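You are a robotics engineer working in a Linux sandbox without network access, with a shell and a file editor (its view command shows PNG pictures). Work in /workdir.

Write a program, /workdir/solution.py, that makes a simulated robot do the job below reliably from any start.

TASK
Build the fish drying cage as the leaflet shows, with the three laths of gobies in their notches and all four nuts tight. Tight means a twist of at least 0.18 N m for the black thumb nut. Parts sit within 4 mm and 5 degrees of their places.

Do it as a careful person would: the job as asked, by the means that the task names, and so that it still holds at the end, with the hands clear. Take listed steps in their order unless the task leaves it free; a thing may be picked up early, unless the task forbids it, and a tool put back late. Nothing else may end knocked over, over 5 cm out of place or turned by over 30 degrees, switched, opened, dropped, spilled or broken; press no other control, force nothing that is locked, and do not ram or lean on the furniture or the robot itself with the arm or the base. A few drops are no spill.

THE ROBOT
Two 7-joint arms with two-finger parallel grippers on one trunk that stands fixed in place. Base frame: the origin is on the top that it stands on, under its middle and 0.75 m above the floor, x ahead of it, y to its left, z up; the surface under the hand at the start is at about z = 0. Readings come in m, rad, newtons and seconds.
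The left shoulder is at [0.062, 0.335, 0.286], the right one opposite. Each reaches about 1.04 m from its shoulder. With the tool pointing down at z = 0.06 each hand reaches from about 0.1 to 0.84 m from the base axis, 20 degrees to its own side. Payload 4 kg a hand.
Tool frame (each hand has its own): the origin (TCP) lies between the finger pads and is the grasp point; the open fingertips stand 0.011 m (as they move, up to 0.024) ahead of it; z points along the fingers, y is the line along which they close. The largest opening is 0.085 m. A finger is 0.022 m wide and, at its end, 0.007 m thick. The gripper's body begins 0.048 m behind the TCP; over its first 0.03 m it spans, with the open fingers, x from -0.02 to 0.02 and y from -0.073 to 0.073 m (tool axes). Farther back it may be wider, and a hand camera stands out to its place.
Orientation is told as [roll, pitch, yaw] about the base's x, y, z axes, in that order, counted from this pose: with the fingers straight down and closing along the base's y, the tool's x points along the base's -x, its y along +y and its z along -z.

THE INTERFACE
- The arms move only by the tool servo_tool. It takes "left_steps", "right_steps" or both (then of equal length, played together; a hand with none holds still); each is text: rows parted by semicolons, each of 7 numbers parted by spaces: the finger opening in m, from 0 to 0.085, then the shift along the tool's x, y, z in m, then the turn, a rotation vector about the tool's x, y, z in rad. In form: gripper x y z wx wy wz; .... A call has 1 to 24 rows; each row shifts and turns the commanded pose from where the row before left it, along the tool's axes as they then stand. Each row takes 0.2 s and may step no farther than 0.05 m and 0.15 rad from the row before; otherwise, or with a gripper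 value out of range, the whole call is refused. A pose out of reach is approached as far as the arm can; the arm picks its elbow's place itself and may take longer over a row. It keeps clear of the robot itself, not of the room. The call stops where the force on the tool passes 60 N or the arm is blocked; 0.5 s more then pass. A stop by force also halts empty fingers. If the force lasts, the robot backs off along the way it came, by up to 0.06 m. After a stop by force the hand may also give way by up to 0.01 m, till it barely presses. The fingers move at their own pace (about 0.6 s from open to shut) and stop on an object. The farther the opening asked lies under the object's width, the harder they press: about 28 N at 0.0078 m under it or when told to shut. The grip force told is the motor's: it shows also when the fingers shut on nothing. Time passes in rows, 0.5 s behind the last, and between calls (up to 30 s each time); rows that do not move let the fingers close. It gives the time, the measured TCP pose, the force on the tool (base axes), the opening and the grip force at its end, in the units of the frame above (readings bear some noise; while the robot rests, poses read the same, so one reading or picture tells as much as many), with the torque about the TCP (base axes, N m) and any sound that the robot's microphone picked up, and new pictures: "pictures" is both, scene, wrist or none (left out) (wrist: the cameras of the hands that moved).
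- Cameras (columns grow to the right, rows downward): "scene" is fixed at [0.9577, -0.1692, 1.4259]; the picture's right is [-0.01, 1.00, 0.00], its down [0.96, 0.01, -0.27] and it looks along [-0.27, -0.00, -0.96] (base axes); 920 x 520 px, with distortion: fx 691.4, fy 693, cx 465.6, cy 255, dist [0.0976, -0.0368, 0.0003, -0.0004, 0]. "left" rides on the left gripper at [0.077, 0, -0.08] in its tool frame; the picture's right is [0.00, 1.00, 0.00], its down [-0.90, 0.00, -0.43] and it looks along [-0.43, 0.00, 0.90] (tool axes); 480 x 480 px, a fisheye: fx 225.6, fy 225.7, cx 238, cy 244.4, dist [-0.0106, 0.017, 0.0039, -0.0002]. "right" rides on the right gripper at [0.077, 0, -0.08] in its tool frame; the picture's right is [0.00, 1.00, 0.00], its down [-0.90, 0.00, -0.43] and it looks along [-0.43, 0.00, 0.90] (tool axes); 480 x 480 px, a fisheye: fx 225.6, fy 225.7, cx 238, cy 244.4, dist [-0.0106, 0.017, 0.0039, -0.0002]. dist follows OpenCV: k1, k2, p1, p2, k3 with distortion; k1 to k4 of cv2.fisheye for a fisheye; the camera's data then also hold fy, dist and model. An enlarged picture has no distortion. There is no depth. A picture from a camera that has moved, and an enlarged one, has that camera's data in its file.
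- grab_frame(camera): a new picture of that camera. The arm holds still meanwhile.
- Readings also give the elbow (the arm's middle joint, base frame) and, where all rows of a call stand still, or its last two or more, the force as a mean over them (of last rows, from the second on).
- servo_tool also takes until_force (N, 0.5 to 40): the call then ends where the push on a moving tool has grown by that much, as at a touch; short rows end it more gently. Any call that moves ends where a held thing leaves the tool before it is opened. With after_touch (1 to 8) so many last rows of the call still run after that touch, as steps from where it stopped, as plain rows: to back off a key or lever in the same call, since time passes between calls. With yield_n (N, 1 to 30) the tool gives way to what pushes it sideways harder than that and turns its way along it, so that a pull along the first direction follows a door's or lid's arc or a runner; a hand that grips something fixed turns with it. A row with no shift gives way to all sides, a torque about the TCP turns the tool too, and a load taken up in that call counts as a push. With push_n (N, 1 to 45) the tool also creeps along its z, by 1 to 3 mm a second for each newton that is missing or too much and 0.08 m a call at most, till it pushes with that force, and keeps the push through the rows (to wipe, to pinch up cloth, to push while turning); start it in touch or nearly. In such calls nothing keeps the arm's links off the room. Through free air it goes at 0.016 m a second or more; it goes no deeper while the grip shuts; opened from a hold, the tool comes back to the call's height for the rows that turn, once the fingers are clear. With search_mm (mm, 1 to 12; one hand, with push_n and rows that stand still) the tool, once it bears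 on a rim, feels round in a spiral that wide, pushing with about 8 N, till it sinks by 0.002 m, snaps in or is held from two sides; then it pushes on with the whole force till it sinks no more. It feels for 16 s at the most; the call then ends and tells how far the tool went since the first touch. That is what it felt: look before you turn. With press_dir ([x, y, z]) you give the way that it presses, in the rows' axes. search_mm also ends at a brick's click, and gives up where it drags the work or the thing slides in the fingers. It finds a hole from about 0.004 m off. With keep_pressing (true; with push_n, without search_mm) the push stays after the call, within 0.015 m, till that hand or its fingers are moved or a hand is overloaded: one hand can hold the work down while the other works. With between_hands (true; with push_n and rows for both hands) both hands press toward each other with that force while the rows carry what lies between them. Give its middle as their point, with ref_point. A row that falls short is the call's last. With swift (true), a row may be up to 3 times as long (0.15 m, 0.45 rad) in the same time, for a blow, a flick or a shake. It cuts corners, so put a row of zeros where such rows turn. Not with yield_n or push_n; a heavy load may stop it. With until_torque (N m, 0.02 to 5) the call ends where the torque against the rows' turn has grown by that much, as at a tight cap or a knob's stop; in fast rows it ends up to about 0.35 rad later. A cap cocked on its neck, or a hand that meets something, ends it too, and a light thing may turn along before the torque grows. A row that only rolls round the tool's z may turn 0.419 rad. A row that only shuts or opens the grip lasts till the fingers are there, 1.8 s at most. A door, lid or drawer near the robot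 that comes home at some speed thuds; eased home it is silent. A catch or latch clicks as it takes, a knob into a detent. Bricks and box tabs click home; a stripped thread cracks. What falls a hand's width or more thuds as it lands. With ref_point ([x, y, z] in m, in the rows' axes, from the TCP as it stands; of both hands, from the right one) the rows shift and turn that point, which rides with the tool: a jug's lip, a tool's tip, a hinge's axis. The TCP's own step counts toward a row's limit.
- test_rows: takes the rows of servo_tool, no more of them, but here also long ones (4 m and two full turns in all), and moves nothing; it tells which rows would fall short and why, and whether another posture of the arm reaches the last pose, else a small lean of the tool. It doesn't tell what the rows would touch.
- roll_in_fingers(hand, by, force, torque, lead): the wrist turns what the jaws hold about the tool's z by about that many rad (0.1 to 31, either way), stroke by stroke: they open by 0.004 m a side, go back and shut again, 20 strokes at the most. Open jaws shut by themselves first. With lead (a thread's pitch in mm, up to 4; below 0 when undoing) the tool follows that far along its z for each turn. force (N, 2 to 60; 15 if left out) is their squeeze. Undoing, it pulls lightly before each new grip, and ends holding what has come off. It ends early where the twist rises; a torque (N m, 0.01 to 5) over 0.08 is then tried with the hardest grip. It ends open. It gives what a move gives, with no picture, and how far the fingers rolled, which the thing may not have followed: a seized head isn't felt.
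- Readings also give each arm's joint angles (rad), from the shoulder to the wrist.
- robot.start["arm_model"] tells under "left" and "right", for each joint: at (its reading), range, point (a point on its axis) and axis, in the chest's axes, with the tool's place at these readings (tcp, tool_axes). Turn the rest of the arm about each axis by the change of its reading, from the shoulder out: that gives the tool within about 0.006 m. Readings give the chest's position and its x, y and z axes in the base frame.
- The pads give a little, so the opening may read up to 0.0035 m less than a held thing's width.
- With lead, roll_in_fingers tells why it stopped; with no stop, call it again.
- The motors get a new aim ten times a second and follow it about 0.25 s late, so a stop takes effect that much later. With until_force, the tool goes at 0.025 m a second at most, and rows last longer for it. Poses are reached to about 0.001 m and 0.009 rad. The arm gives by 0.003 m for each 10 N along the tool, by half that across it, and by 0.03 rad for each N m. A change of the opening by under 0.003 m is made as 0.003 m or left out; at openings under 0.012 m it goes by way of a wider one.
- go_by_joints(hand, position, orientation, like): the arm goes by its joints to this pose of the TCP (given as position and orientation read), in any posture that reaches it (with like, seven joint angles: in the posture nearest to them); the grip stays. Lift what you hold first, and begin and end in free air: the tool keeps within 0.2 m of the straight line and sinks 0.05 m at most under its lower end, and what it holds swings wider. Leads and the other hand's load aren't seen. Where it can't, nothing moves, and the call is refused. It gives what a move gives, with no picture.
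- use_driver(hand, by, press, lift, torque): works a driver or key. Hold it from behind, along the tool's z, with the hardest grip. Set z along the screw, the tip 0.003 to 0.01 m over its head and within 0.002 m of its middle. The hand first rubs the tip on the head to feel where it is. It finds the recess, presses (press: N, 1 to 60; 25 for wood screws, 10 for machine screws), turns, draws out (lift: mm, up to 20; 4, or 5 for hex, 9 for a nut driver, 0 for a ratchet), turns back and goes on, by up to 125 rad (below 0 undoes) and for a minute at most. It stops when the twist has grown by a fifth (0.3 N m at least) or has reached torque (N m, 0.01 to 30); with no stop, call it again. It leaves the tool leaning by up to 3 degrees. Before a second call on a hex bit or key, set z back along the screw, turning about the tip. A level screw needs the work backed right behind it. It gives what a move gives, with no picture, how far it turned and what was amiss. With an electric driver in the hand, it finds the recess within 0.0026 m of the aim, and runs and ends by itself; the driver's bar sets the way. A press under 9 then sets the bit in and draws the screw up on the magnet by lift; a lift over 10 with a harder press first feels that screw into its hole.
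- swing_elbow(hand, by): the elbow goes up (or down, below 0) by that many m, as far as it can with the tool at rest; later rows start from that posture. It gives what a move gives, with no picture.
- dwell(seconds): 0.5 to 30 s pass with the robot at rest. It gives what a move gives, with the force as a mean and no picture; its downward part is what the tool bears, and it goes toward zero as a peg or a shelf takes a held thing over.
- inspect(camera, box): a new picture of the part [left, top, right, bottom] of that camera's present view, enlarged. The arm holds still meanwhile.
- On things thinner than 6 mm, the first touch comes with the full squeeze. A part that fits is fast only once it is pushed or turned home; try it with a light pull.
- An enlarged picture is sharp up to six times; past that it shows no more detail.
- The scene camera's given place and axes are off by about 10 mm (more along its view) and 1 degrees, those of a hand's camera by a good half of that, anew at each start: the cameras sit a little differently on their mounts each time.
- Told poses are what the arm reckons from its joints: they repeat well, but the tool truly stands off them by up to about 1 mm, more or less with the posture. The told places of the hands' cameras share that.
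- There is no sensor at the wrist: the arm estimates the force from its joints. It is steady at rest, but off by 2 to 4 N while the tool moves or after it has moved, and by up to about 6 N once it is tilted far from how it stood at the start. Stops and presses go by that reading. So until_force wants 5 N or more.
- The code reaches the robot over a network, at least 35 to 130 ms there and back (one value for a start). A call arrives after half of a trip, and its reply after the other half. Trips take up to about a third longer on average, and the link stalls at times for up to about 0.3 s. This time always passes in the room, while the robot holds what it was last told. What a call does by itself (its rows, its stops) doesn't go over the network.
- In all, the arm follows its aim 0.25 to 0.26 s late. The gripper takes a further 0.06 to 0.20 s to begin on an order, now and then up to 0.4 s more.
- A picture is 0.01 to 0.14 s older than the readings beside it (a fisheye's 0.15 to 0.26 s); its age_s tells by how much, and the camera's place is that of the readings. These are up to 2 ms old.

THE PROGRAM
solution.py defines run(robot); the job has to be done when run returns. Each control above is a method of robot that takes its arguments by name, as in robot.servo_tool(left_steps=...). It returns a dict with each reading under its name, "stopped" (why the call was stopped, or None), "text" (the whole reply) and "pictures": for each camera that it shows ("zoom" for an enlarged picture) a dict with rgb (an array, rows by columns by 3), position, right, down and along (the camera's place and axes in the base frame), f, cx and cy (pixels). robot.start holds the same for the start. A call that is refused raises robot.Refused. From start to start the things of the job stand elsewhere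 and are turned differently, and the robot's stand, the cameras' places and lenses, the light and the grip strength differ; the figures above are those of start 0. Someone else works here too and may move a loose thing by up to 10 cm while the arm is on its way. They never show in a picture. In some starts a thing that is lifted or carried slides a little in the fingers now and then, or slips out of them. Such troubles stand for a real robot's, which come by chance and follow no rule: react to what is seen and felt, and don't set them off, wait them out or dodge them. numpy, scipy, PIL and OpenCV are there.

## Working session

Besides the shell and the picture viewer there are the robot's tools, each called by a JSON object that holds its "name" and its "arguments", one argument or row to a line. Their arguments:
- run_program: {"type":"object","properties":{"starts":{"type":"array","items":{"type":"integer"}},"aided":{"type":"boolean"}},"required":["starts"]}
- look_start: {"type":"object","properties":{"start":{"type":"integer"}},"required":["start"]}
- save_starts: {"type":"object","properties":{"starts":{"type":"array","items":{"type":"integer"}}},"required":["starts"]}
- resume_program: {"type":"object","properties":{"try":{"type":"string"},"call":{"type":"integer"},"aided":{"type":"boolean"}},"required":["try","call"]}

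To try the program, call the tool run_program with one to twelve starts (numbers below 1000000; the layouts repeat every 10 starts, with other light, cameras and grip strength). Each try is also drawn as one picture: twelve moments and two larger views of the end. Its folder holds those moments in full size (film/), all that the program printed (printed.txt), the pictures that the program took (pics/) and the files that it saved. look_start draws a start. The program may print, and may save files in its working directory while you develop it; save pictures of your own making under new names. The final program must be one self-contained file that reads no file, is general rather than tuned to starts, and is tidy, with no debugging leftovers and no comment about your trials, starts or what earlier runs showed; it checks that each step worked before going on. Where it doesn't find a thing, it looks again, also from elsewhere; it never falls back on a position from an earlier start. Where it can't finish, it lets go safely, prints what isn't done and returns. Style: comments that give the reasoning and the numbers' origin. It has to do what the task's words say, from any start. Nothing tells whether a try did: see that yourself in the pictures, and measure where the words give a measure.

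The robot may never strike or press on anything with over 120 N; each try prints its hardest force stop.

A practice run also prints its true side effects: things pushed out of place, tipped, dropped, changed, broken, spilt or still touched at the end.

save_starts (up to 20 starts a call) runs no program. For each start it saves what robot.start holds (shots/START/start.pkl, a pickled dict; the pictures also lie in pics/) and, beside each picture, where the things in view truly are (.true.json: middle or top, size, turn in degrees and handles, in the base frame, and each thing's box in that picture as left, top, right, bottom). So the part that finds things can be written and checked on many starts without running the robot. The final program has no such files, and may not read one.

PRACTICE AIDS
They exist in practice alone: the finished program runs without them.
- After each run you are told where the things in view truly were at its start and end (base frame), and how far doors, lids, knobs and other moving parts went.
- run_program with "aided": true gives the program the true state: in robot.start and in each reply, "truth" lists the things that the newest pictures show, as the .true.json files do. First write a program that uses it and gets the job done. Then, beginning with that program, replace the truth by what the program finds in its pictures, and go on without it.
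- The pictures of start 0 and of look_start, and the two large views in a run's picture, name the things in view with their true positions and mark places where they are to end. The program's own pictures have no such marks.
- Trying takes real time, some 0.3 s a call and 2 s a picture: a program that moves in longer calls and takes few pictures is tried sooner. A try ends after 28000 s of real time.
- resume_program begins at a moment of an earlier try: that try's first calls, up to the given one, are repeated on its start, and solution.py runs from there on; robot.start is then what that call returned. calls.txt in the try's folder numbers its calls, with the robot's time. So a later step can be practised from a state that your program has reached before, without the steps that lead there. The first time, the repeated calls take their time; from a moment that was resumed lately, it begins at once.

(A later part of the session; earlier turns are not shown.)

```bash
cd /workdir && wc -l src/*.py && cat build.sh && cat src/10_head.py src/20_shapes.py
```

```text
    88 src/10_head.py
   259 src/20_shapes.py
   229 src/30_vision.py
   186 src/40_search.py
   235 src/45_stray.py
   236 src/50_arms.py
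   214 src/60_bench.py
   330 src/70_plan.py
   195 src/75_hands.py
   370 src/80_job.py
  2342 total
#!/bin/bash
# usage: build.sh [dev/experiment.py]   (no argument: the clean program)
cd /workdir
cat src/*.py > dev/sol.py
if [ -n "$1" ]; then cat src/*.py dev/hook.py "$@" > solution.py; else cat src/*.py | grep -v '# DEBUG$' > solution.py; fi
python3 -c "import ast;ast.parse(open('/workdir/solution.py').read())" && wc -l solution.py
"""Builds the fish drying cage with two arms, guided by the hand cameras."""
import functools
import heapq
import itertools

import cv2
import numpy as np
from scipy.ndimage import gaussian_filter1d, maximum_filter, maximum_filter1d
from scipy.optimize import linear_sum_assignment
from scipy.spatial.transform import Rotation

MM = 1e-3
PI = np.pi
np.set_printoptions(precision=1, suppress=True, linewidth=200)  # DEBUG
NOTES = []  # DEBUG
def note(*a): NOTES.append(" ".join(str(x) for x in a))  # DEBUG


# ---------------------------------------------------------------- rigid motions (4 x 4 matrices)

def frame(position=(0, 0, 0), axes=None):
    T = np.eye(4)
    T[:3, 3] = position
    if axes is not None:
        T[:3, :3] = axes
    return T


def shift(x=0.0, y=0.0, z=0.0):
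    return frame((x, y, z))


def turn(x=0.0, y=0.0, z=0.0):
    return frame(axes=Rotation.from_rotvec([x, y, z]).as_matrix())


def twist(v):
    """A shift (first three numbers) and a rotation vector (last three) as one motion."""
    return shift(*v[:3]) @ turn(*v[3:])


def motions(shifts, turns):
    """Many motions at once, from their shifts and rotation vectors."""
    T = np.tile(np.eye(4), (len(turns), 1, 1))
    T[:, :3, :3], T[:, :3, 3] = Rotation.from_rotvec(turns).as_matrix(), shifts
    return T


def untwist(T):
    return np.r_[T[:3, 3], Rotation.from_matrix(T[:3, :3]).as_rotvec()]


def inverse(T):
    return frame(-T[:3, :3].T @ T[:3, 3], T[:3, :3].T)


def apply(T, points):
    return np.asarray(points) @ T[:3, :3].T + T[:3, 3]


def unit(v):
    return v / (np.linalg.norm(v, axis=-1, keepdims=True) + 1e-12)


def wrap(angle):
    return (angle + PI) % (2 * PI) - PI


def heading(T):
    """The direction of a frame's x axis seen from above."""
    return np.arctan2(T[1, 0], T[0, 0])


DOWN = turn(y=PI)  # the tool's axes at orientation [0, 0, 0]: fingers straight down


def looking_down(x, y, z, yaw):
    return shift(x, y, z) @ turn(z=yaw) @ DOWN


def raised(T, height):
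    return shift(z=height) @ T


def straightened(tool):
    """The pose with the fingers turned straight down by the shortest way."""
    lean = unit(np.cross(tool[:3, 2], (0, 0, -1))) * np.arccos(np.clip(-tool[2, 2], -1, 1))
    return frame(tool[:3, 3], turn(*lean)[:3, :3] @ tool[:3, :3])


# ---------------------------------------------------------------- the kit's parts
# Sizes are in mm, measured by triangulation in enlarged pictures of the parts. A part's origin is the
# middle of the face that it rests on, its x runs along its length and its z points up.

class Shape:
    """Edges that a picture can show (sampled every mm), and boxes that hide or block what is behind them."""

    def __init__(self):
        self.boxes, self.rows = [], []

    def edge(self, points, tangent, face_a, face_b, radius):
        """An edge between two faces (given by their outward normals), rounded with a radius."""
        count = len(points)
        columns = [np.broadcast_to(v, (count, 3)) for v in (points, tangent, face_a, face_b)]
        self.rows.append(np.c_[(*columns, np.full(count, radius), np.full(count, len(self.rows)), np.arange(count))])

    def line(self, start, end, face_a, face_b, radius):
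        length = np.linalg.norm(end - start)
        along = np.arange(0.8 + radius, length - 0.8 - radius, 1.0)[:, None]
        self.edge(start + along * (end - start) / length, (end - start) / length, face_a, face_b, radius)

    def ring(self, centre, diameter, hole=False, radius=0.0, up=1):
        angle = np.linspace(0, 2 * PI, max(20, int(PI * diameter)), endpoint=False)
        out = np.c_[np.cos(angle), np.sin(angle), 0 * angle]
        self.edge(centre + out * diameter / 2, np.cross([0, 0, 1], out), [0, 0, up], -out if hole else out, radius)

    def rod(self, x, y, low, high, diameter):
        """A round bar has no faces: it is an edge rounded with its own radius, once for each flank."""
        for way in (1, -1):
            self.edge([(x, y, z) for z in np.arange(low, high)], [0, 0, way], [0, 0, 0], [0, 0, 0], diameter / 2)

    def prism(self, outline, low, high, radius=0.4, axes=(0, 1, 2), hole=False, foot=True):
        """An outline (anticlockwise, in the first two of the axes) drawn out along the third axis."""
        def point(a, b, c):
            return np.array([a, b, c], float)[np.argsort(axes)]

        corners = np.array(outline, float)
        sides = unit(np.roll(corners, -1, 0) - corners)
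        sign = -1 if hole else 1
        normals = [point(sign * s[1], -sign * s[0], 0) for s in sides]
        for i, (a, b) in enumerate(zip(corners, np.roll(corners, -1, 0))):
            self.line(point(*a, high), point(*b, high), point(0, 0, 1), normals[i], radius)
            if foot:
                self.line(point(*a, low), point(*b, low), point(0, 0, -1), normals[i], radius)
            if sign * (sides[i - 1, 0] * sides[i, 1] - sides[i - 1, 1] * sides[i, 0]) > 0:
                self.line(point(*a, low), point(*a, high), normals[i - 1], normals[i], radius)

    def box(self, a, b):
        self.boxes.append([np.minimum(a, b), np.maximum(a, b)])

    def block(self, length, width, low, high, radius=0.4, foot=True):
        x, y = length / 2, width / 2
        self.box((-x, -y, low), (x, y, high))
        self.prism([(-x, -y), (x, -y), (x, y), (-x, y)], low, high, radius, foot=foot)

    def finish(self):
        table = np.vstack(self.rows) if self.rows else np.zeros((0, 15))
        self.points, self.radius = table[:, 0:3] * MM, table[:, 12] * MM
        self.tangent, self.face_a, self.face_b = table[:, 3:6], table[:, 6:9], table[:, 9:12]
        self.edge_id, self.rank = table[:, 13].astype(int), table[:, 14].astype(int)
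        self.boxes = np.array(self.boxes, float) * MM
        low, high = self.boxes[:, 0].min(0), self.boxes[:, 1].max(0)
        self.corners = np.array(list(itertools.product(*zip(low, high))))
        self.middle, self.reach = (low + high) / 2, np.linalg.norm(high - low) / 2
        return self


CORNERS = [(100, 65), (-100, 65), (-100, -65), (100, -65)]  # the rods, from the base's middle
BOARD, ROD_TIP = 20, 158  # the base's thickness, and how far the rods stand above it
TRAY = 144, 88, 10  # the drip tray in the middle of the base: length, width and the height of its rim
POST_HEIGHT, PANEL_HEIGHT, ROOF_THICKNESS, NUT_HEIGHT = 135, 133, 8, 16
NOTCHES, NOTCH_WIDTH, NOTCH_DEPTH = (55, 0, -55), 10.6, 9
FISH = (-44.5, -16.2, 16.2, 44.5)  # where they hang along a lath
RACK_HEIGHT = 107  # the laths' rack above the mat


def base_shape():
    """Its origin is the middle of the board's top, which the cage stands on."""
    s = Shape()
    s.block(244, 174, -BOARD, 0, radius=1.5)
    x, y = TRAY[0] / 2, TRAY[1] / 2
    for way in (1, -1):
        s.box((-x, way * (y - 4), 0), (x, way * y, TRAY[2]))
        s.box((way * (x - 4), -y, 0), (way * x, y, TRAY[2]))
    for x, y in CORNERS:
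        # Near the board the steel mirrors the wood and shows no edge.
        s.rod(x, y, 25, ROD_TIP - 3, 6)
        s.ring((x, y, ROD_TIP), 6, radius=0.7)
        s.box((x - 2.2, y - 2.2, 0), (x + 2.2, y + 2.2, ROD_TIP))
    return s.finish()


def post_shape():
    """24 mm square with a 7.4 mm bore; the grooves, 7.4 mm wide and 6 mm deep, face +x and +y."""
    s = Shape()
    a, g, d, h = 12, 3.7, 6, POST_HEIGHT
    s.prism([(-a, -a), (a, -a), (a, -g), (d, -g), (d, g), (a, g), (a, a), (g, a), (g, d), (-g, d), (-g, a), (-a, a)], 0, h)
    s.ring((0, 0, h), 7.4, hole=True)
    s.ring((0, 0, 0), 7.4, hole=True, up=-1)
    for low, high in (((-a, -a), (d, d)), ((d, -a), (a, -g)), ((-a, d), (-g, a)), ((g, g), (a, a))):
        s.box((*low, 0), (*high, h))
    return s.finish()


def panel_shape(length, notches):
    """A frame of 16 mm bars, 6 mm thick; a long panel's top bar is higher by the depth of its notches."""
    s = Shape()
    a, h, bar, t = length / 2, PANEL_HEIGHT, 16, 3
    floor = h - NOTCH_DEPTH if notches else h
    steps = [a] + [x + way * NOTCH_WIDTH / 2 for x in notches for way in (1, -1)] + [-a]
    top = [(a, h)]
    for right, left in zip(steps[1:-1:2], steps[2:-1:2]):
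        top += [(right, h), (right, floor), (left, floor), (left, h)]
    s.prism([(-a, 0), (a, 0), *top, (-a, h)], -t, t, axes=(0, 2, 1))
    s.prism([(bar - a, bar), (a - bar, bar), (a - bar, floor - bar), (bar - a, floor - bar)], -t, t, axes=(0, 2, 1), hole=True)
    for right, left in zip(steps[::2], steps[1::2]):
        s.box((left, -t, floor - bar), (right, t, h))
    for low, high in (((-a, floor - bar), (a, floor)), ((-a, 0), (a, bar)), ((-a, 0), (bar - a, floor)), ((a - bar, 0), (a, floor))):
        s.box((low[0], -t, low[1]), (high[0], t, high[1]))
    s.box((-a, -0.5, 0), (a, 0.5, floor))  # the gauze: edges behind it are not trusted
    return s.finish()


def lath_shape(with_fish=False):
    """An 8 mm square bar; a shorter one under it fits between the long panels and carries four fish."""
    s = Shape()
    s.prism([(-60, -7), (60, -7), (60, 0), (73.8, 0), (73.8, 8), (-73.8, 8), (-73.8, 0), (-60, 0)], -4, 4, axes=(0, 2, 1))
    s.box((-74, -4, 0), (74, 4, 8))
    s.box((-60, -4, -7), (60, 4, 0))
    for x in FISH:
        for half, depth, low, high in ((5, 9, -38, -14), (3, 11, -70, -38), (1, 7, -97, -70)):  # head, fins and tail
            depth = 1 if with_fish else depth
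            s.box((x - half, -depth, low), (x + half, depth, high))
        for way in (1, -1) if with_fish else ():
            flank = np.array([(x + way * half, 0, z) for half, z in ((4.9, -13), (6.2, -24), (5.6, -38), (1.8, -81))])
            for start, end in zip(flank, flank[1:]):
                s.line(start, end, (0, 1, 0), (0, -1, 0), 0)
    return s.finish()


def roof_shape():
    s = Shape()
    s.block(244, 174, 0, ROOF_THICKNESS, radius=0.1)
    s.block(69, 15.6, ROOF_THICKNESS, 33, radius=2.5, foot=False)
    for x, y in CORNERS:
        s.ring((x, y, ROOF_THICKNESS), 9, hole=True)
    return s.finish()


def nut_shape():
    """A knurled head, 28 mm over its ribs, on a hub that goes down."""
    s = Shape()
    s.ring((0, 0, NUT_HEIGHT), 27.6, radius=1.2)
    s.ring((0, 0, 4.5), 27.6, radius=0.6, up=-1)
    s.ring((0, 0, 0), 16.8, radius=0.3, up=-1)
    for z, up in ((NUT_HEIGHT, 1), (0, -1)):
        s.ring((0, 0, z), 6.6, hole=True, up=up)
    for x, y in ((13, 4.5), (11.4, 7.6), (9.7, 9.7), (7.6, 11.4), (4.5, 13)):
        s.box((-x, -y, 4.5), (x, y, NUT_HEIGHT))
        s.box((-0.6 * x, -0.6 * y, 0), (0.6 * x, 0.6 * y, 5.5))
    return s.finish()


def holder_shape(kind):
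    """What a waiting part rests on, roughly and in that part's frame: a peg, a stand or the laths' rack."""
    s = Shape()
    if kind == "post":
        s.box((-3.5, -3.5, 0), (3.5, 3.5, 22))
    elif kind == "lath":
        for x, y in itertools.product((-66, 66), (-58, 58)):
            s.box((x - 5, 0, -8), (x + 5, 1.1 * y, 0))
            s.box((x - 5, y - 5, -RACK_HEIGHT), (x + 5, y + 5, 0))
    else:
        for x, y in itertools.product((-35, 35), (-9.5, 9.5)):
            s.box((x - 7, y - 5, 0), (x + 7, y + 5, 30))
    return s.finish()


def fingertip(opening):
    """How far the tips stand ahead of the TCP: they swing on 57 mm links, from 11 mm (open) to 24 mm."""
    return min(24 * MM, np.sqrt(0.057 ** 2 - (opening / 2 - 4.8 * MM) ** 2) - 31.8 * MM)


@functools.cache
def gripper_shape(opening, with_camera=False):
    """The hand in its tool frame. Only the wide-open pads get edges: there they always stand alike."""
    s = Shape()
    d, tip = opening / 2 / MM, fingertip(opening) / MM
    for way in (1, -1):
        s.box((-11.5, way * (d - 0.3), tip - 38), (11.5, way * (d + 7.5), tip + 0.5))
        s.box((-8, way * (d + 7), tip - 38), (8, way * (d + 12), tip - 5))
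        s.box((-20, way * max(d - 7, 1), tip - 60), (20, way * (d + 33), tip - 36))
        s.box((-20, way * max(d / 2 - 6, 1), -85), (20, way * (d / 2 + 50), tip - 50))
        if d > 42:
            # The pad's face is 22 by 37.3 mm with 5 mm corners; a pale strip runs 1.4 to 6.5 mm behind it.
            x, y, z = np.eye(3)
            s.line(-11 * x + way * d * y - 26 * z, -11 * x + way * d * y + 6 * z, -x, -way * y, 0)
            s.line(-6 * x + way * d * y + 11 * z, 6 * x + way * d * y + 11 * z, z, -way * y, 0)
            s.line(11 * x + way * (d + 1.4) * y - 26 * z, 11 * x + way * (d + 1.4) * y + 5 * z, x, x, 0)
            s.line(11 * x + way * (d + 6.5) * y - 26 * z, 11 * x + way * (d + 6.5) * y + 5 * z, x, x, 0)
            s.line(11 * x + way * (d + 1.4) * y - 26.3 * z, 11 * x + way * (d + 6.5) * y - 26.3 * z, x, x, 0)
    s.box((-22, -40, -80), (22, 40, -47))
    # The gripper's body and the wrist are round; their radii are read off the other hand's pictures.
    for radius, front, back in ((40, -80, -150), (48, -150, -230), (60, -230, -320)):
        for x, y in ((1, 0.5), (0.87, 0.87), (0.5, 1)):
            s.box((-x * radius, -y * radius, back), (x * radius, y * radius, front))
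    if with_camera:
        s.box((20, -25, -110), (100, 25, -60))
    return s.finish()


SHAPES = {"base": base_shape(), "post": post_shape(), "short panel": panel_shape(116, ()),
          "long panel": panel_shape(186, NOTCHES), "lath": lath_shape(), "roof": roof_shape(),
          "nut": nut_shape()}
# The fish's flanks are good to a millimetre only, but they tell how a fallen lath has rolled about its bar.
FALLEN = dict(SHAPES, lath=lath_shape(with_fish=True))


def about_middle(kind, *rotation):
    return shift(*SHAPES[kind].middle) @ turn(*rotation) @ shift(*-SHAPES[kind].middle)


# The half turns that stand a part on its head and leave it the same.
FLIPS = {"post": about_middle("post", PI / np.sqrt(2), PI / np.sqrt(2)), "short panel": about_middle("short panel", PI)}


class Body:
    """A thing with a pose in its parent's frame: a hand or the base, or (None) the robot's base frame."""

    def __init__(self, kind, pose, parent=None, shape=None):
        self.kind, self.pose, self.parent = kind, pose, parent
        self.shape = shape or SHAPES.get(kind)

    def chain(self, view=None):
        """The frames from the robot's base to this one; with a view, the hands as they stood for it."""
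        link = view.hands.get(self, self) if view else self
        return (self.parent.chain(view) if self.parent else []) + [link]

    def place(self, view=None):
        T = np.eye(4)
        for link in self.chain(view):
            T = T @ link.pose
        return T

    def attach(self, parent):
        T = self.place()
        self.parent, self.pose = parent, inverse(parent.place()) @ T if parent else T


class Part(Body):
    """A part of the kit. While it is lost, its pose only tells where to begin to look for it."""

    lost = strayed = False

    def lose(self):
        self.attach(None)
        self.lost = self.strayed = True
```

```bash
cd /workdir && cat src/80_job.py
```

```text
# ---------------------------------------------------------------- the job

TIGHT = 0.3  # N m; the task asks for 0.18, and the wrist's twist is only an estimate
# How far a seated part may be measured off (mm and mrad). The task allows 4 mm and 87 mrad; a part that
# rests on a rim is at least 4.5 mm high or 60 mrad aslant.
LEEWAY = np.array([3.5, 3.5, 3.8, 35, 35, 150]) * MM
SQUARE = np.radians(2.5)  # a post that is turned by more is put straight; that is half of what the task allows
PATIENCE = 6  # setbacks in a row before giving up


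class Job(Handling):
    def __init__(self, robot):
        super().__init__(robot)
        self.steps = leaflet()

    def seats(self, kind=None):
        return [seat for step in self.steps for seat in step if kind in (None, seat.kind)]

    def cage(self):
        return [self.bench.base] + [seat.plan.part for seat in self.seats() if seat.plan]

    # ---- fitting

    def seat_pose(self, plan):
        """Where the part has to go, as the two posts or panels that take it really stand within their play."""
        seat, nominal = plan.seat, self.bench.base.pose @ plan.seat.nominal
        if seat.kind in ("post", "roof", "nut"):
            return nominal @ plan.variant
        mouths = []
        for support in sorted(self.seats("long panel" if seat.kind == "lath" else "post"),
                              key=lambda other: np.linalg.norm(other.nominal[:2, 3] - seat.nominal[:2, 3]))[:2]:
            along = apply(inverse(seat.nominal), support.nominal[:3, 3])[0]
            # A groove's middle is 9 mm from its post's axis.
            along -= 0 if seat.kind == "lath" else np.sign(along) * 9 * MM
            found = inverse(nominal) @ support.plan.part.place() @ inverse(support.nominal @ support.plan.variant) @ seat.nominal
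            mouths.append((along, *(apply(found, (along, 0, seat.entry))[:2] - (along, 0))))
        (a, xa, ya), (b, xb, yb) = mouths
        return nominal @ shift((xa + xb) / 2, (ya + yb) / 2) @ turn(z=(ya - yb) / (a - b)) @ plan.variant

    def measure_base(self, views, lift=0.0):
        """The base is loose, and each arm reckons its place a little differently."""
        before = self.bench.base.pose
        if sum(map(len, contours(views, self.cage(), self.bench.bodies()))) < 150:  # the roof in a hand hides it
            return
        if self.bench.locate_cage(views, self.cage(), 3, lift) < 0.5:
            self.bench.base.pose = before
            raise Trouble("the base is not where it was")

    def height_left(self, plan):
        return plan.part.place()[2, 3] - self.seat_pose(plan)[2, 3]

    def study(self, plan, part):
        """The empty hand measures the base over a seat, with the arm much as it stands to fill it."""
        hand, over = plan.hand, self.planner.seated(plan) @ plan.grasp.pose
        self.rig.park(self.rig.other(hand))
        over[2, 3] = max(over[2, 3] + 0.06, EMPTY_CLEARANCE)
        views = self.observe_twice(hand, part, hand.within_reach(over))
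        self.measure_base(views, lift=0.3)
        return views

    def lower(self, plan, height, **options):
        """Straight down till the part is this high over its seat. Returns whether it touched something first."""
        return self.rig.move(plan.hand, raised(plan.hand.aim, height - self.height_left(plan)), **options)

    def on_thread(self, plan):
        """A nut sinks 1 to 2 mm if it stands on its rod's tip, and 7 to 9 mm if it slips over it."""
        self.measure_hold(plan.hand, self.observe(plan.hand, plan.part))
        note("   sunk", (self.height_left(plan) - plan.seat.entry) * 1e3)  # DEBUG
        return self.height_left(plan) < plan.seat.entry - 5 * MM

    def insert(self, plan):
        """Goes down into the seat. Returns whether the part got there, or as near as a slide in the fingers explains."""
        entry = plan.seat.entry
        # 6 N is the gentlest stop that the arm's force estimate allows.
        touched = self.lower(plan, entry - 8 * MM, stride=0.002, rest=2, until_force=6)
        note(self.rig.count(), "   peck", touched, untwist(inverse(raised(self.seat_pose(plan), entry)) @ plan.part.place()) * 1e3, plan.hand.force)  # DEBUG
        if plan.part.kind == "nut":
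            if self.on_thread(plan):
                return True
            self.rig.feel(plan.hand)
            return self.on_thread(plan)
        # The arm strays by a millimetre on a long way down, which would twist the posts; so it goes in stages.
        for height in np.arange(entry - 40 * MM, 15 * MM, -40 * MM):
            touched = touched or self.lower(plan, height, rest=2, until_force=10)
            if not touched:
                self.align(plan.hand, plan.part, raised(self.seat_pose(plan), self.height_left(plan)), within=0.9)
        touched = touched or self.lower(plan, -2.5 * MM, stride=0.003, until_force=6)
        note("   home", touched, untwist(inverse(self.seat_pose(plan)) @ plan.part.place()) * 1e3, plan.hand.force)  # DEBUG
        return self.height_left(plan) < min(25 * MM, entry / 2)

    def level(self, plan, over):
        """A lath that caught at one end has pivoted, unseen from edge on; set down beside its notches, it turns back."""
        aside = frame(over[:3, 3] + 12 * MM * over[:3, 1], over[:3, :3])
        self.rig.move(plan.hand, aside)
        self.lower(plan, plan.seat.entry - 14 * MM, stride=0.002, until_force=12)
        note("   levelled at", self.height_left(plan) * 1e3)  # DEBUG
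        self.rig.move(plan.hand, aside, over, rest=2)

    def carry_over(self, hand, pose, height):
        """Brings the part in a hand over a pose, at least this high and clear of the cage."""
        target, safe = hand.load.tool_for(pose), self.bench.clearance(hand.load.part) - pose[2, 3]
        self.rig.travel(hand, hand.within_reach(raised(target, max(height, safe))), target[2, 3] + safe)

    def take_afresh(self, plan):
        """How a panel has shifted in the fingers can't be seen from edge on. So it is stood across the base's
        tray, which levels it, and the loosened fingers slide down to their first hold."""
        rig, hand, panel, grasp = self.rig, plan.hand, plan.part, plan.grasp
        aslant = 0.44 * (panel.kind == "long panel")  # that keeps its ends 12 mm from the short panels
        spot = self.bench.base.pose @ frame((0, 0, TRAY[2] * MM), (plan.seat.nominal @ plan.variant @ turn(z=aslant))[:3, :3])
        self.carry_over(hand, spot, 0)
        if rig.move(hand, hand.load.tool_for(raised(spot, 0.035)), stride=0.005, until_force=10):
            raise Trouble(f"the {panel.kind} met something over the tray")
        rig.move(hand, hand.load.tool_for(raised(spot, -0.012)), stride=0.002, until_force=10)
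        note(rig.count(), "   stood at", (panel.place()[2, 3] - spot[2, 3]) * 1e3)  # DEBUG
        home, hand.load = hand.load.home, None
        panel.parent, panel.pose = None, spot
        rig.set_grip(hand, 13 * MM)  # any narrower opening is reached by way of a wider one
        rig.move(hand, spot @ grasp.pose, stride=0.005, rest=2)
        rig.set_grip(hand, 0)
        self.take(hand, panel, grasp, doubt=12)
        hand.load.home = home

    def hover(self, plan, gap):
        """Brings the part this high over its seat. Returns the pictures taken on the way, or None if it met something."""
        hand, part = plan.hand, plan.part
        # The first look is from high enough to see the seat past the part; the second from just over it.
        self.carry_over(hand, self.seat_pose(plan), plan.seat.entry + 45 * MM)
        views = self.observe(hand, part)
        SHOW(self, views, self.bench.parts, "far")  # DEBUG
        share = self.measure_hold(hand, views)
        note(self.rig.count(), "far share %.2f" % share, untwist(hand.load.pose) * 1e3, hand.force)  # DEBUG
        self.measure_base(views)
        if self.rig.move(hand, hand.load.tool_for(raised(self.seat_pose(plan), gap)), stride=0.01, rest=2, until_force=10):
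            return None
        views += self.observe(hand, part)
        SHOW(self, views[-1:], self.bench.parts, "hover")  # DEBUG
        return views

    def put(self, plan):
        rig, hand, part, seat = self.rig, plan.hand, plan.part, plan.seat
        rig.park(rig.other(hand))
        gap = seat.entry + (15 if plan.grasp.width < 10 * MM else 9) * MM  # a thin part's depth in the fingers is less well seen
        views = self.hover(plan, gap)
        # A lath that has shifted along the pads is best hung in its rack again and taken anew.
        for x, y in itertools.islice(seat.offsets, 3 if part.kind == "lath" else len(SEARCH)):
            if views:
                self.measure_base(views)
                self.align(hand, part, shift(x * MM, y * MM, gap) @ self.seat_pose(plan))
                over = hand.aim
                if self.insert(plan):
                    break
                rig.move(hand, over, stride=0.02, rest=2)
            if "panel" in part.kind:
                self.take_afresh(plan)
                views = self.hover(plan, gap)
            elif views:
                if part.kind == "lath":
                    self.level(plan, over)
                views = self.observe(hand, part)
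                self.measure_hold(hand, views)
            else:
                raise Trouble(f"the {part.kind} met something on its way down")
        else:
            self.set_down(hand)
            raise Trouble(f"the {part.kind} does not go in")
        hand.load, seat.plan = None, plan
        part.parent, part.pose = self.bench.base, inverse(self.bench.base.pose) @ self.seat_pose(plan)
        if part.kind == "nut":
            self.screw(plan)
        rig.set_grip(hand, plan.grasp.opening)
        rig.move(hand, raised(hand.aim, 0.05), stride=0.03)

    def screw(self, plan):
        """The M6 rods' pitch is 1 mm, and a nut has some 6 turns to go; one call makes two to three."""
        for _ in range(5):
            reply = self.rig.call("roll_in_fingers", hand=plan.hand.name, by=31, torque=TIGHT, lead=1.0)
            note("   roll", plan.hand.pose[:3, 3] * 1e3, plan.hand.force)  # DEBUG
            plan.hand.aim = plan.hand.pose
            if reply["stopped"]:
                break
        plan.tight = "torque asked for" in (reply["stopped"] or "")

    # ---- checking

    def inspect(self, seat):
        """Measures a part in the cage from two places and returns how far it is off (in the seat's axes).

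        A part that does not sit is booked as loose again, so that it will be taken and put in anew.
        """
        bench, plan = self.bench, seat.plan
        part, seated = plan.part, seat.nominal @ plan.variant
        views = self.study(plan, part)
        spans = {"post": (2.5, 2.5, 8, 0, 0, 120), "nut": (1.5, 1.5, 14, 0, 0, 0), "roof": (1.5, 1.5, 9, 80, 60, 0),
                 "lath": (2.5, 2.5, 9, 0, 80, 30)}.get(part.kind, (1.5, 1.5, 9, 0, 0, 0))
        freedom = np.array({"post": (1, 1, 0.7, 3, 3, 50), "nut": (1, 1, 3, 1, 1, 0)}.get(part.kind, (1.5, 1.5, 1, 8, 8, 15)))
        share = refit(views, part, part, spans, freedom, bench.bodies(), 0.04)
        off = untwist(inverse(seated) @ part.pose)
        note(self.rig.count(), "   placed", part.kind, "share %.2f" % share, off * 1e3)  # DEBUG
        SHOW(self, views, bench.parts, "placed")  # DEBUG
        if share < SURE - 0.1:
            seat.plan = None
            part.lose()
            raise Trouble(f"the {part.kind} is not in its place")
        if (np.abs(off) < LEEWAY).all():
            # Its height is now known better than it is seen, and will tell the base's in later pictures.
            part.pose = seated @ twist(off * (1, 1, 0, 1, 1, 1))
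            fit(views, [part], {part: freedom * (1, 1, 0, 1, 1, 1)}, bench.bodies(), (0.7, 0.5, 0.3))
        elif part.kind == "nut":
            plan.tight = False  # it has caught the thread and must not be pulled
        else:
            seat.plan, part.strayed = None, True
            part.attach(None)
            raise Trouble(f"the {part.kind} does not sit")
        plan.seen = True
        return off

    def regrip(self, plan, grasp):
        """Shuts the fingers on a part in the cage."""
        hand, part = plan.hand, plan.part
        hand.grip = grasp.opening
        self.rig.travel(hand, raised(part.place() @ grasp.pose, 0.05))
        self.measure_base(self.observe(hand, part))
        problem = self.close_on(hand, part, grasp, part.place() @ grasp.pose)
        if problem:
            raise Trouble(problem)

    def release(self, hand, grasp):
        self.rig.set_grip(hand, grasp.opening)
        self.rig.move(hand, raised(hand.aim, 0.05), stride=0.03)

    def square(self, seat):
        """A panel that brushes a groove's wall turns the post; it is taken by two corners and turned back."""
        plan, hand, post = seat.plan, seat.plan.hand, seat.plan.part
        yaw = self.inspect(seat)[5]
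        plan.tries += 1
        plan.final = abs(yaw) < SQUARE or plan.tries > 3 and abs(yaw) < 2 * SQUARE
        if plan.final:
            return
        # The corners beside the grooves are 33.6 mm apart; 5 mm outward, the pads clear the panels.
        grasps = [Grasp(shift(-3.5 * MM, -3.5 * MM, (POST_HEIGHT - 12) * MM) @ turn(z=a) @ DOWN, 33.6) for a in (PI / 4, -3 * PI / 4)]
        grasp = min(grasps, key=lambda grasp: strain(hand, post.place() @ grasp.pose))
        self.regrip(plan, grasp)
        axis = shift(*post.place()[:3, 3])
        self.rig.move(hand, axis @ turn(z=-yaw) @ inverse(axis) @ hand.aim, rest=2)
        post.pose = post.pose @ turn(z=-yaw)
        self.release(hand, grasp)

    def tighten(self, seat):
        """Once all four nuts are on, each is tried again: the later ones may have drawn the roof down."""
        plan = seat.plan
        plan.tries += 1
        self.rig.park(self.rig.other(plan.hand))
        self.regrip(plan, plan.grasp)
        self.screw(plan)
        self.release(plan.hand, plan.grasp)
        self.inspect(seat)
        plan.final = plan.tight
        if not plan.tight:
            raise Trouble("a nut does not come tight")

    # ---- the order of work

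    def fill(self, seats):
        """Brings a part to one of these seats."""
        kind = seats[0].kind
        loose = [part for part in self.bench.of_kind(kind) if part not in self.cage()]
        legs, plan = self.planner.choose(loose, seats)
        if plan is None:
            for part in loose:
                if part.parent is None:
                    part.lose()
                    self.drag(part)
            raise Trouble(f"no hand can bring a {kind} to its place" if loose else f"a {kind} is not to be seen")
        note("plan", [(hand.name, untwist(grasp.pose) * (1e3, 1e3, 1e3, 57.3, 57.3, 57.3), grasp.width * 1e3) for hand, grasp in legs] if legs[1:] else "")  # DEBUG
        if not legs[0][0].load:
            if kind == "roof":  # once in the hand, it hides the cage
                self.study(plan, Body(kind, self.planner.seated(plan)))
            self.pick(legs[0][0], plan.part, legs[0][1])
        for (giver, _), (taker, grasp) in zip(legs, legs[1:]):
            self.hand_over(giver, taker, grasp)
        self.put(plan)

    def next_task(self):
        """What is to be done next, as a method and its arguments; None when the cage is finished."""
        if not self.bench.base:
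            return (self.bench.survey,)
        for seat in self.seats():
            if seat.plan and not seat.plan.seen:
                return self.inspect, seat
        for seats in self.steps:
            empty = [seat for seat in seats if not seat.plan]
            if empty and seats[0].kind == "roof":  # the last moment at which the posts can be got at
                for seat in self.seats("post"):
                    if not seat.plan.final:
                        return self.square, seat
            if empty:
                return self.fill, empty
        unsure = [seat for seat in self.seats("nut") if not seat.plan.final]
        return (self.tighten, min(unsure, key=lambda seat: seat.plan.tries)) if unsure else None

    def rise(self):
        """Lifts both hands; an arm that has wound itself into an odd posture takes the usual one again."""
        for hand in self.rig.hands:
            try:
                self.rig.move(hand, hand.within_reach(raised(hand.aim, max(LOOKOUT + 0.07 * bool(hand.load) - hand.aim[2, 3], 0))))
            except Trouble:
                if hand.pose[2, 3] < LOOKOUT - 0.05:
                    raise
            usual = hand.posture_for(hand.aim, any_roll=True)
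            if usual is None or np.abs(usual - hand.joints)[:6].max() > 1.5:
                self.rig.take_posture(hand, self.waiting(hand, looking_down(0, 0, 0, PI)))

    def recover(self, setbacks):
        """After a setback nothing is taken for granted: lost parts are sought, and the cage is checked."""
        self.rise()
        for hand in self.rig.hands:
            if hand.load and setbacks % 3 == 0:  # a new grasp may do better
                self.set_down(hand)
        if not self.bench.base:
            return
        SNAP(self, (self.recover,))  # DEBUG
        self.bench.search(everywhere=setbacks in (2, 4))
        views = self.bench.find_cage(self.cage())
        for seat in self.seats("lath"):  # they lie loose in their notches
            if seat.plan and not still_there(views, seat.plan.part, self.bench.bodies()):
                seat.plan.part.lose()
                seat.plan = None

    def build(self):
        setbacks = 0
        for _ in range(120):  # 16 parts and their checks make about 45 tasks
            try:
                if setbacks:
                    self.recover(setbacks)
                task = self.next_task()
                if task is None:
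                    return
                SNAP(self, task)  # DEBUG
                task[0](*task[1:])
                setbacks = 0
            except Trouble as trouble:
                print("Setback:", trouble)
                note("SETBACK", self.rig.count(), trouble)  # DEBUG
                setbacks += 1
                if setbacks > PATIENCE:
                    return

    def finish(self):
        """Lets go of whatever is still held, clears the hands and tells what is left undone."""
        try:
            self.rise()
            for hand in self.rig.hands:
                if hand.load:
                    self.set_down(hand)
                self.rig.park(hand)
        except Trouble as trouble:
            print("Setback:", trouble)
        undone = [f"a {seat.kind} is missing" for seat in self.seats() if not (seat.plan and seat.plan.seen)]
        undone += ["a nut is not known to be tight" for seat in self.seats("nut") if seat.plan and not seat.plan.final]
        print("Not done: " + "; ".join(undone) if undone else "The cage is built and all four nuts are tight.")


def run(robot):
    job = Job(robot)
    job.build()
    job.finish()
def SHOW(*a): pass  # DEBUG
def SNAP(*a): pass  # DEBUG
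```

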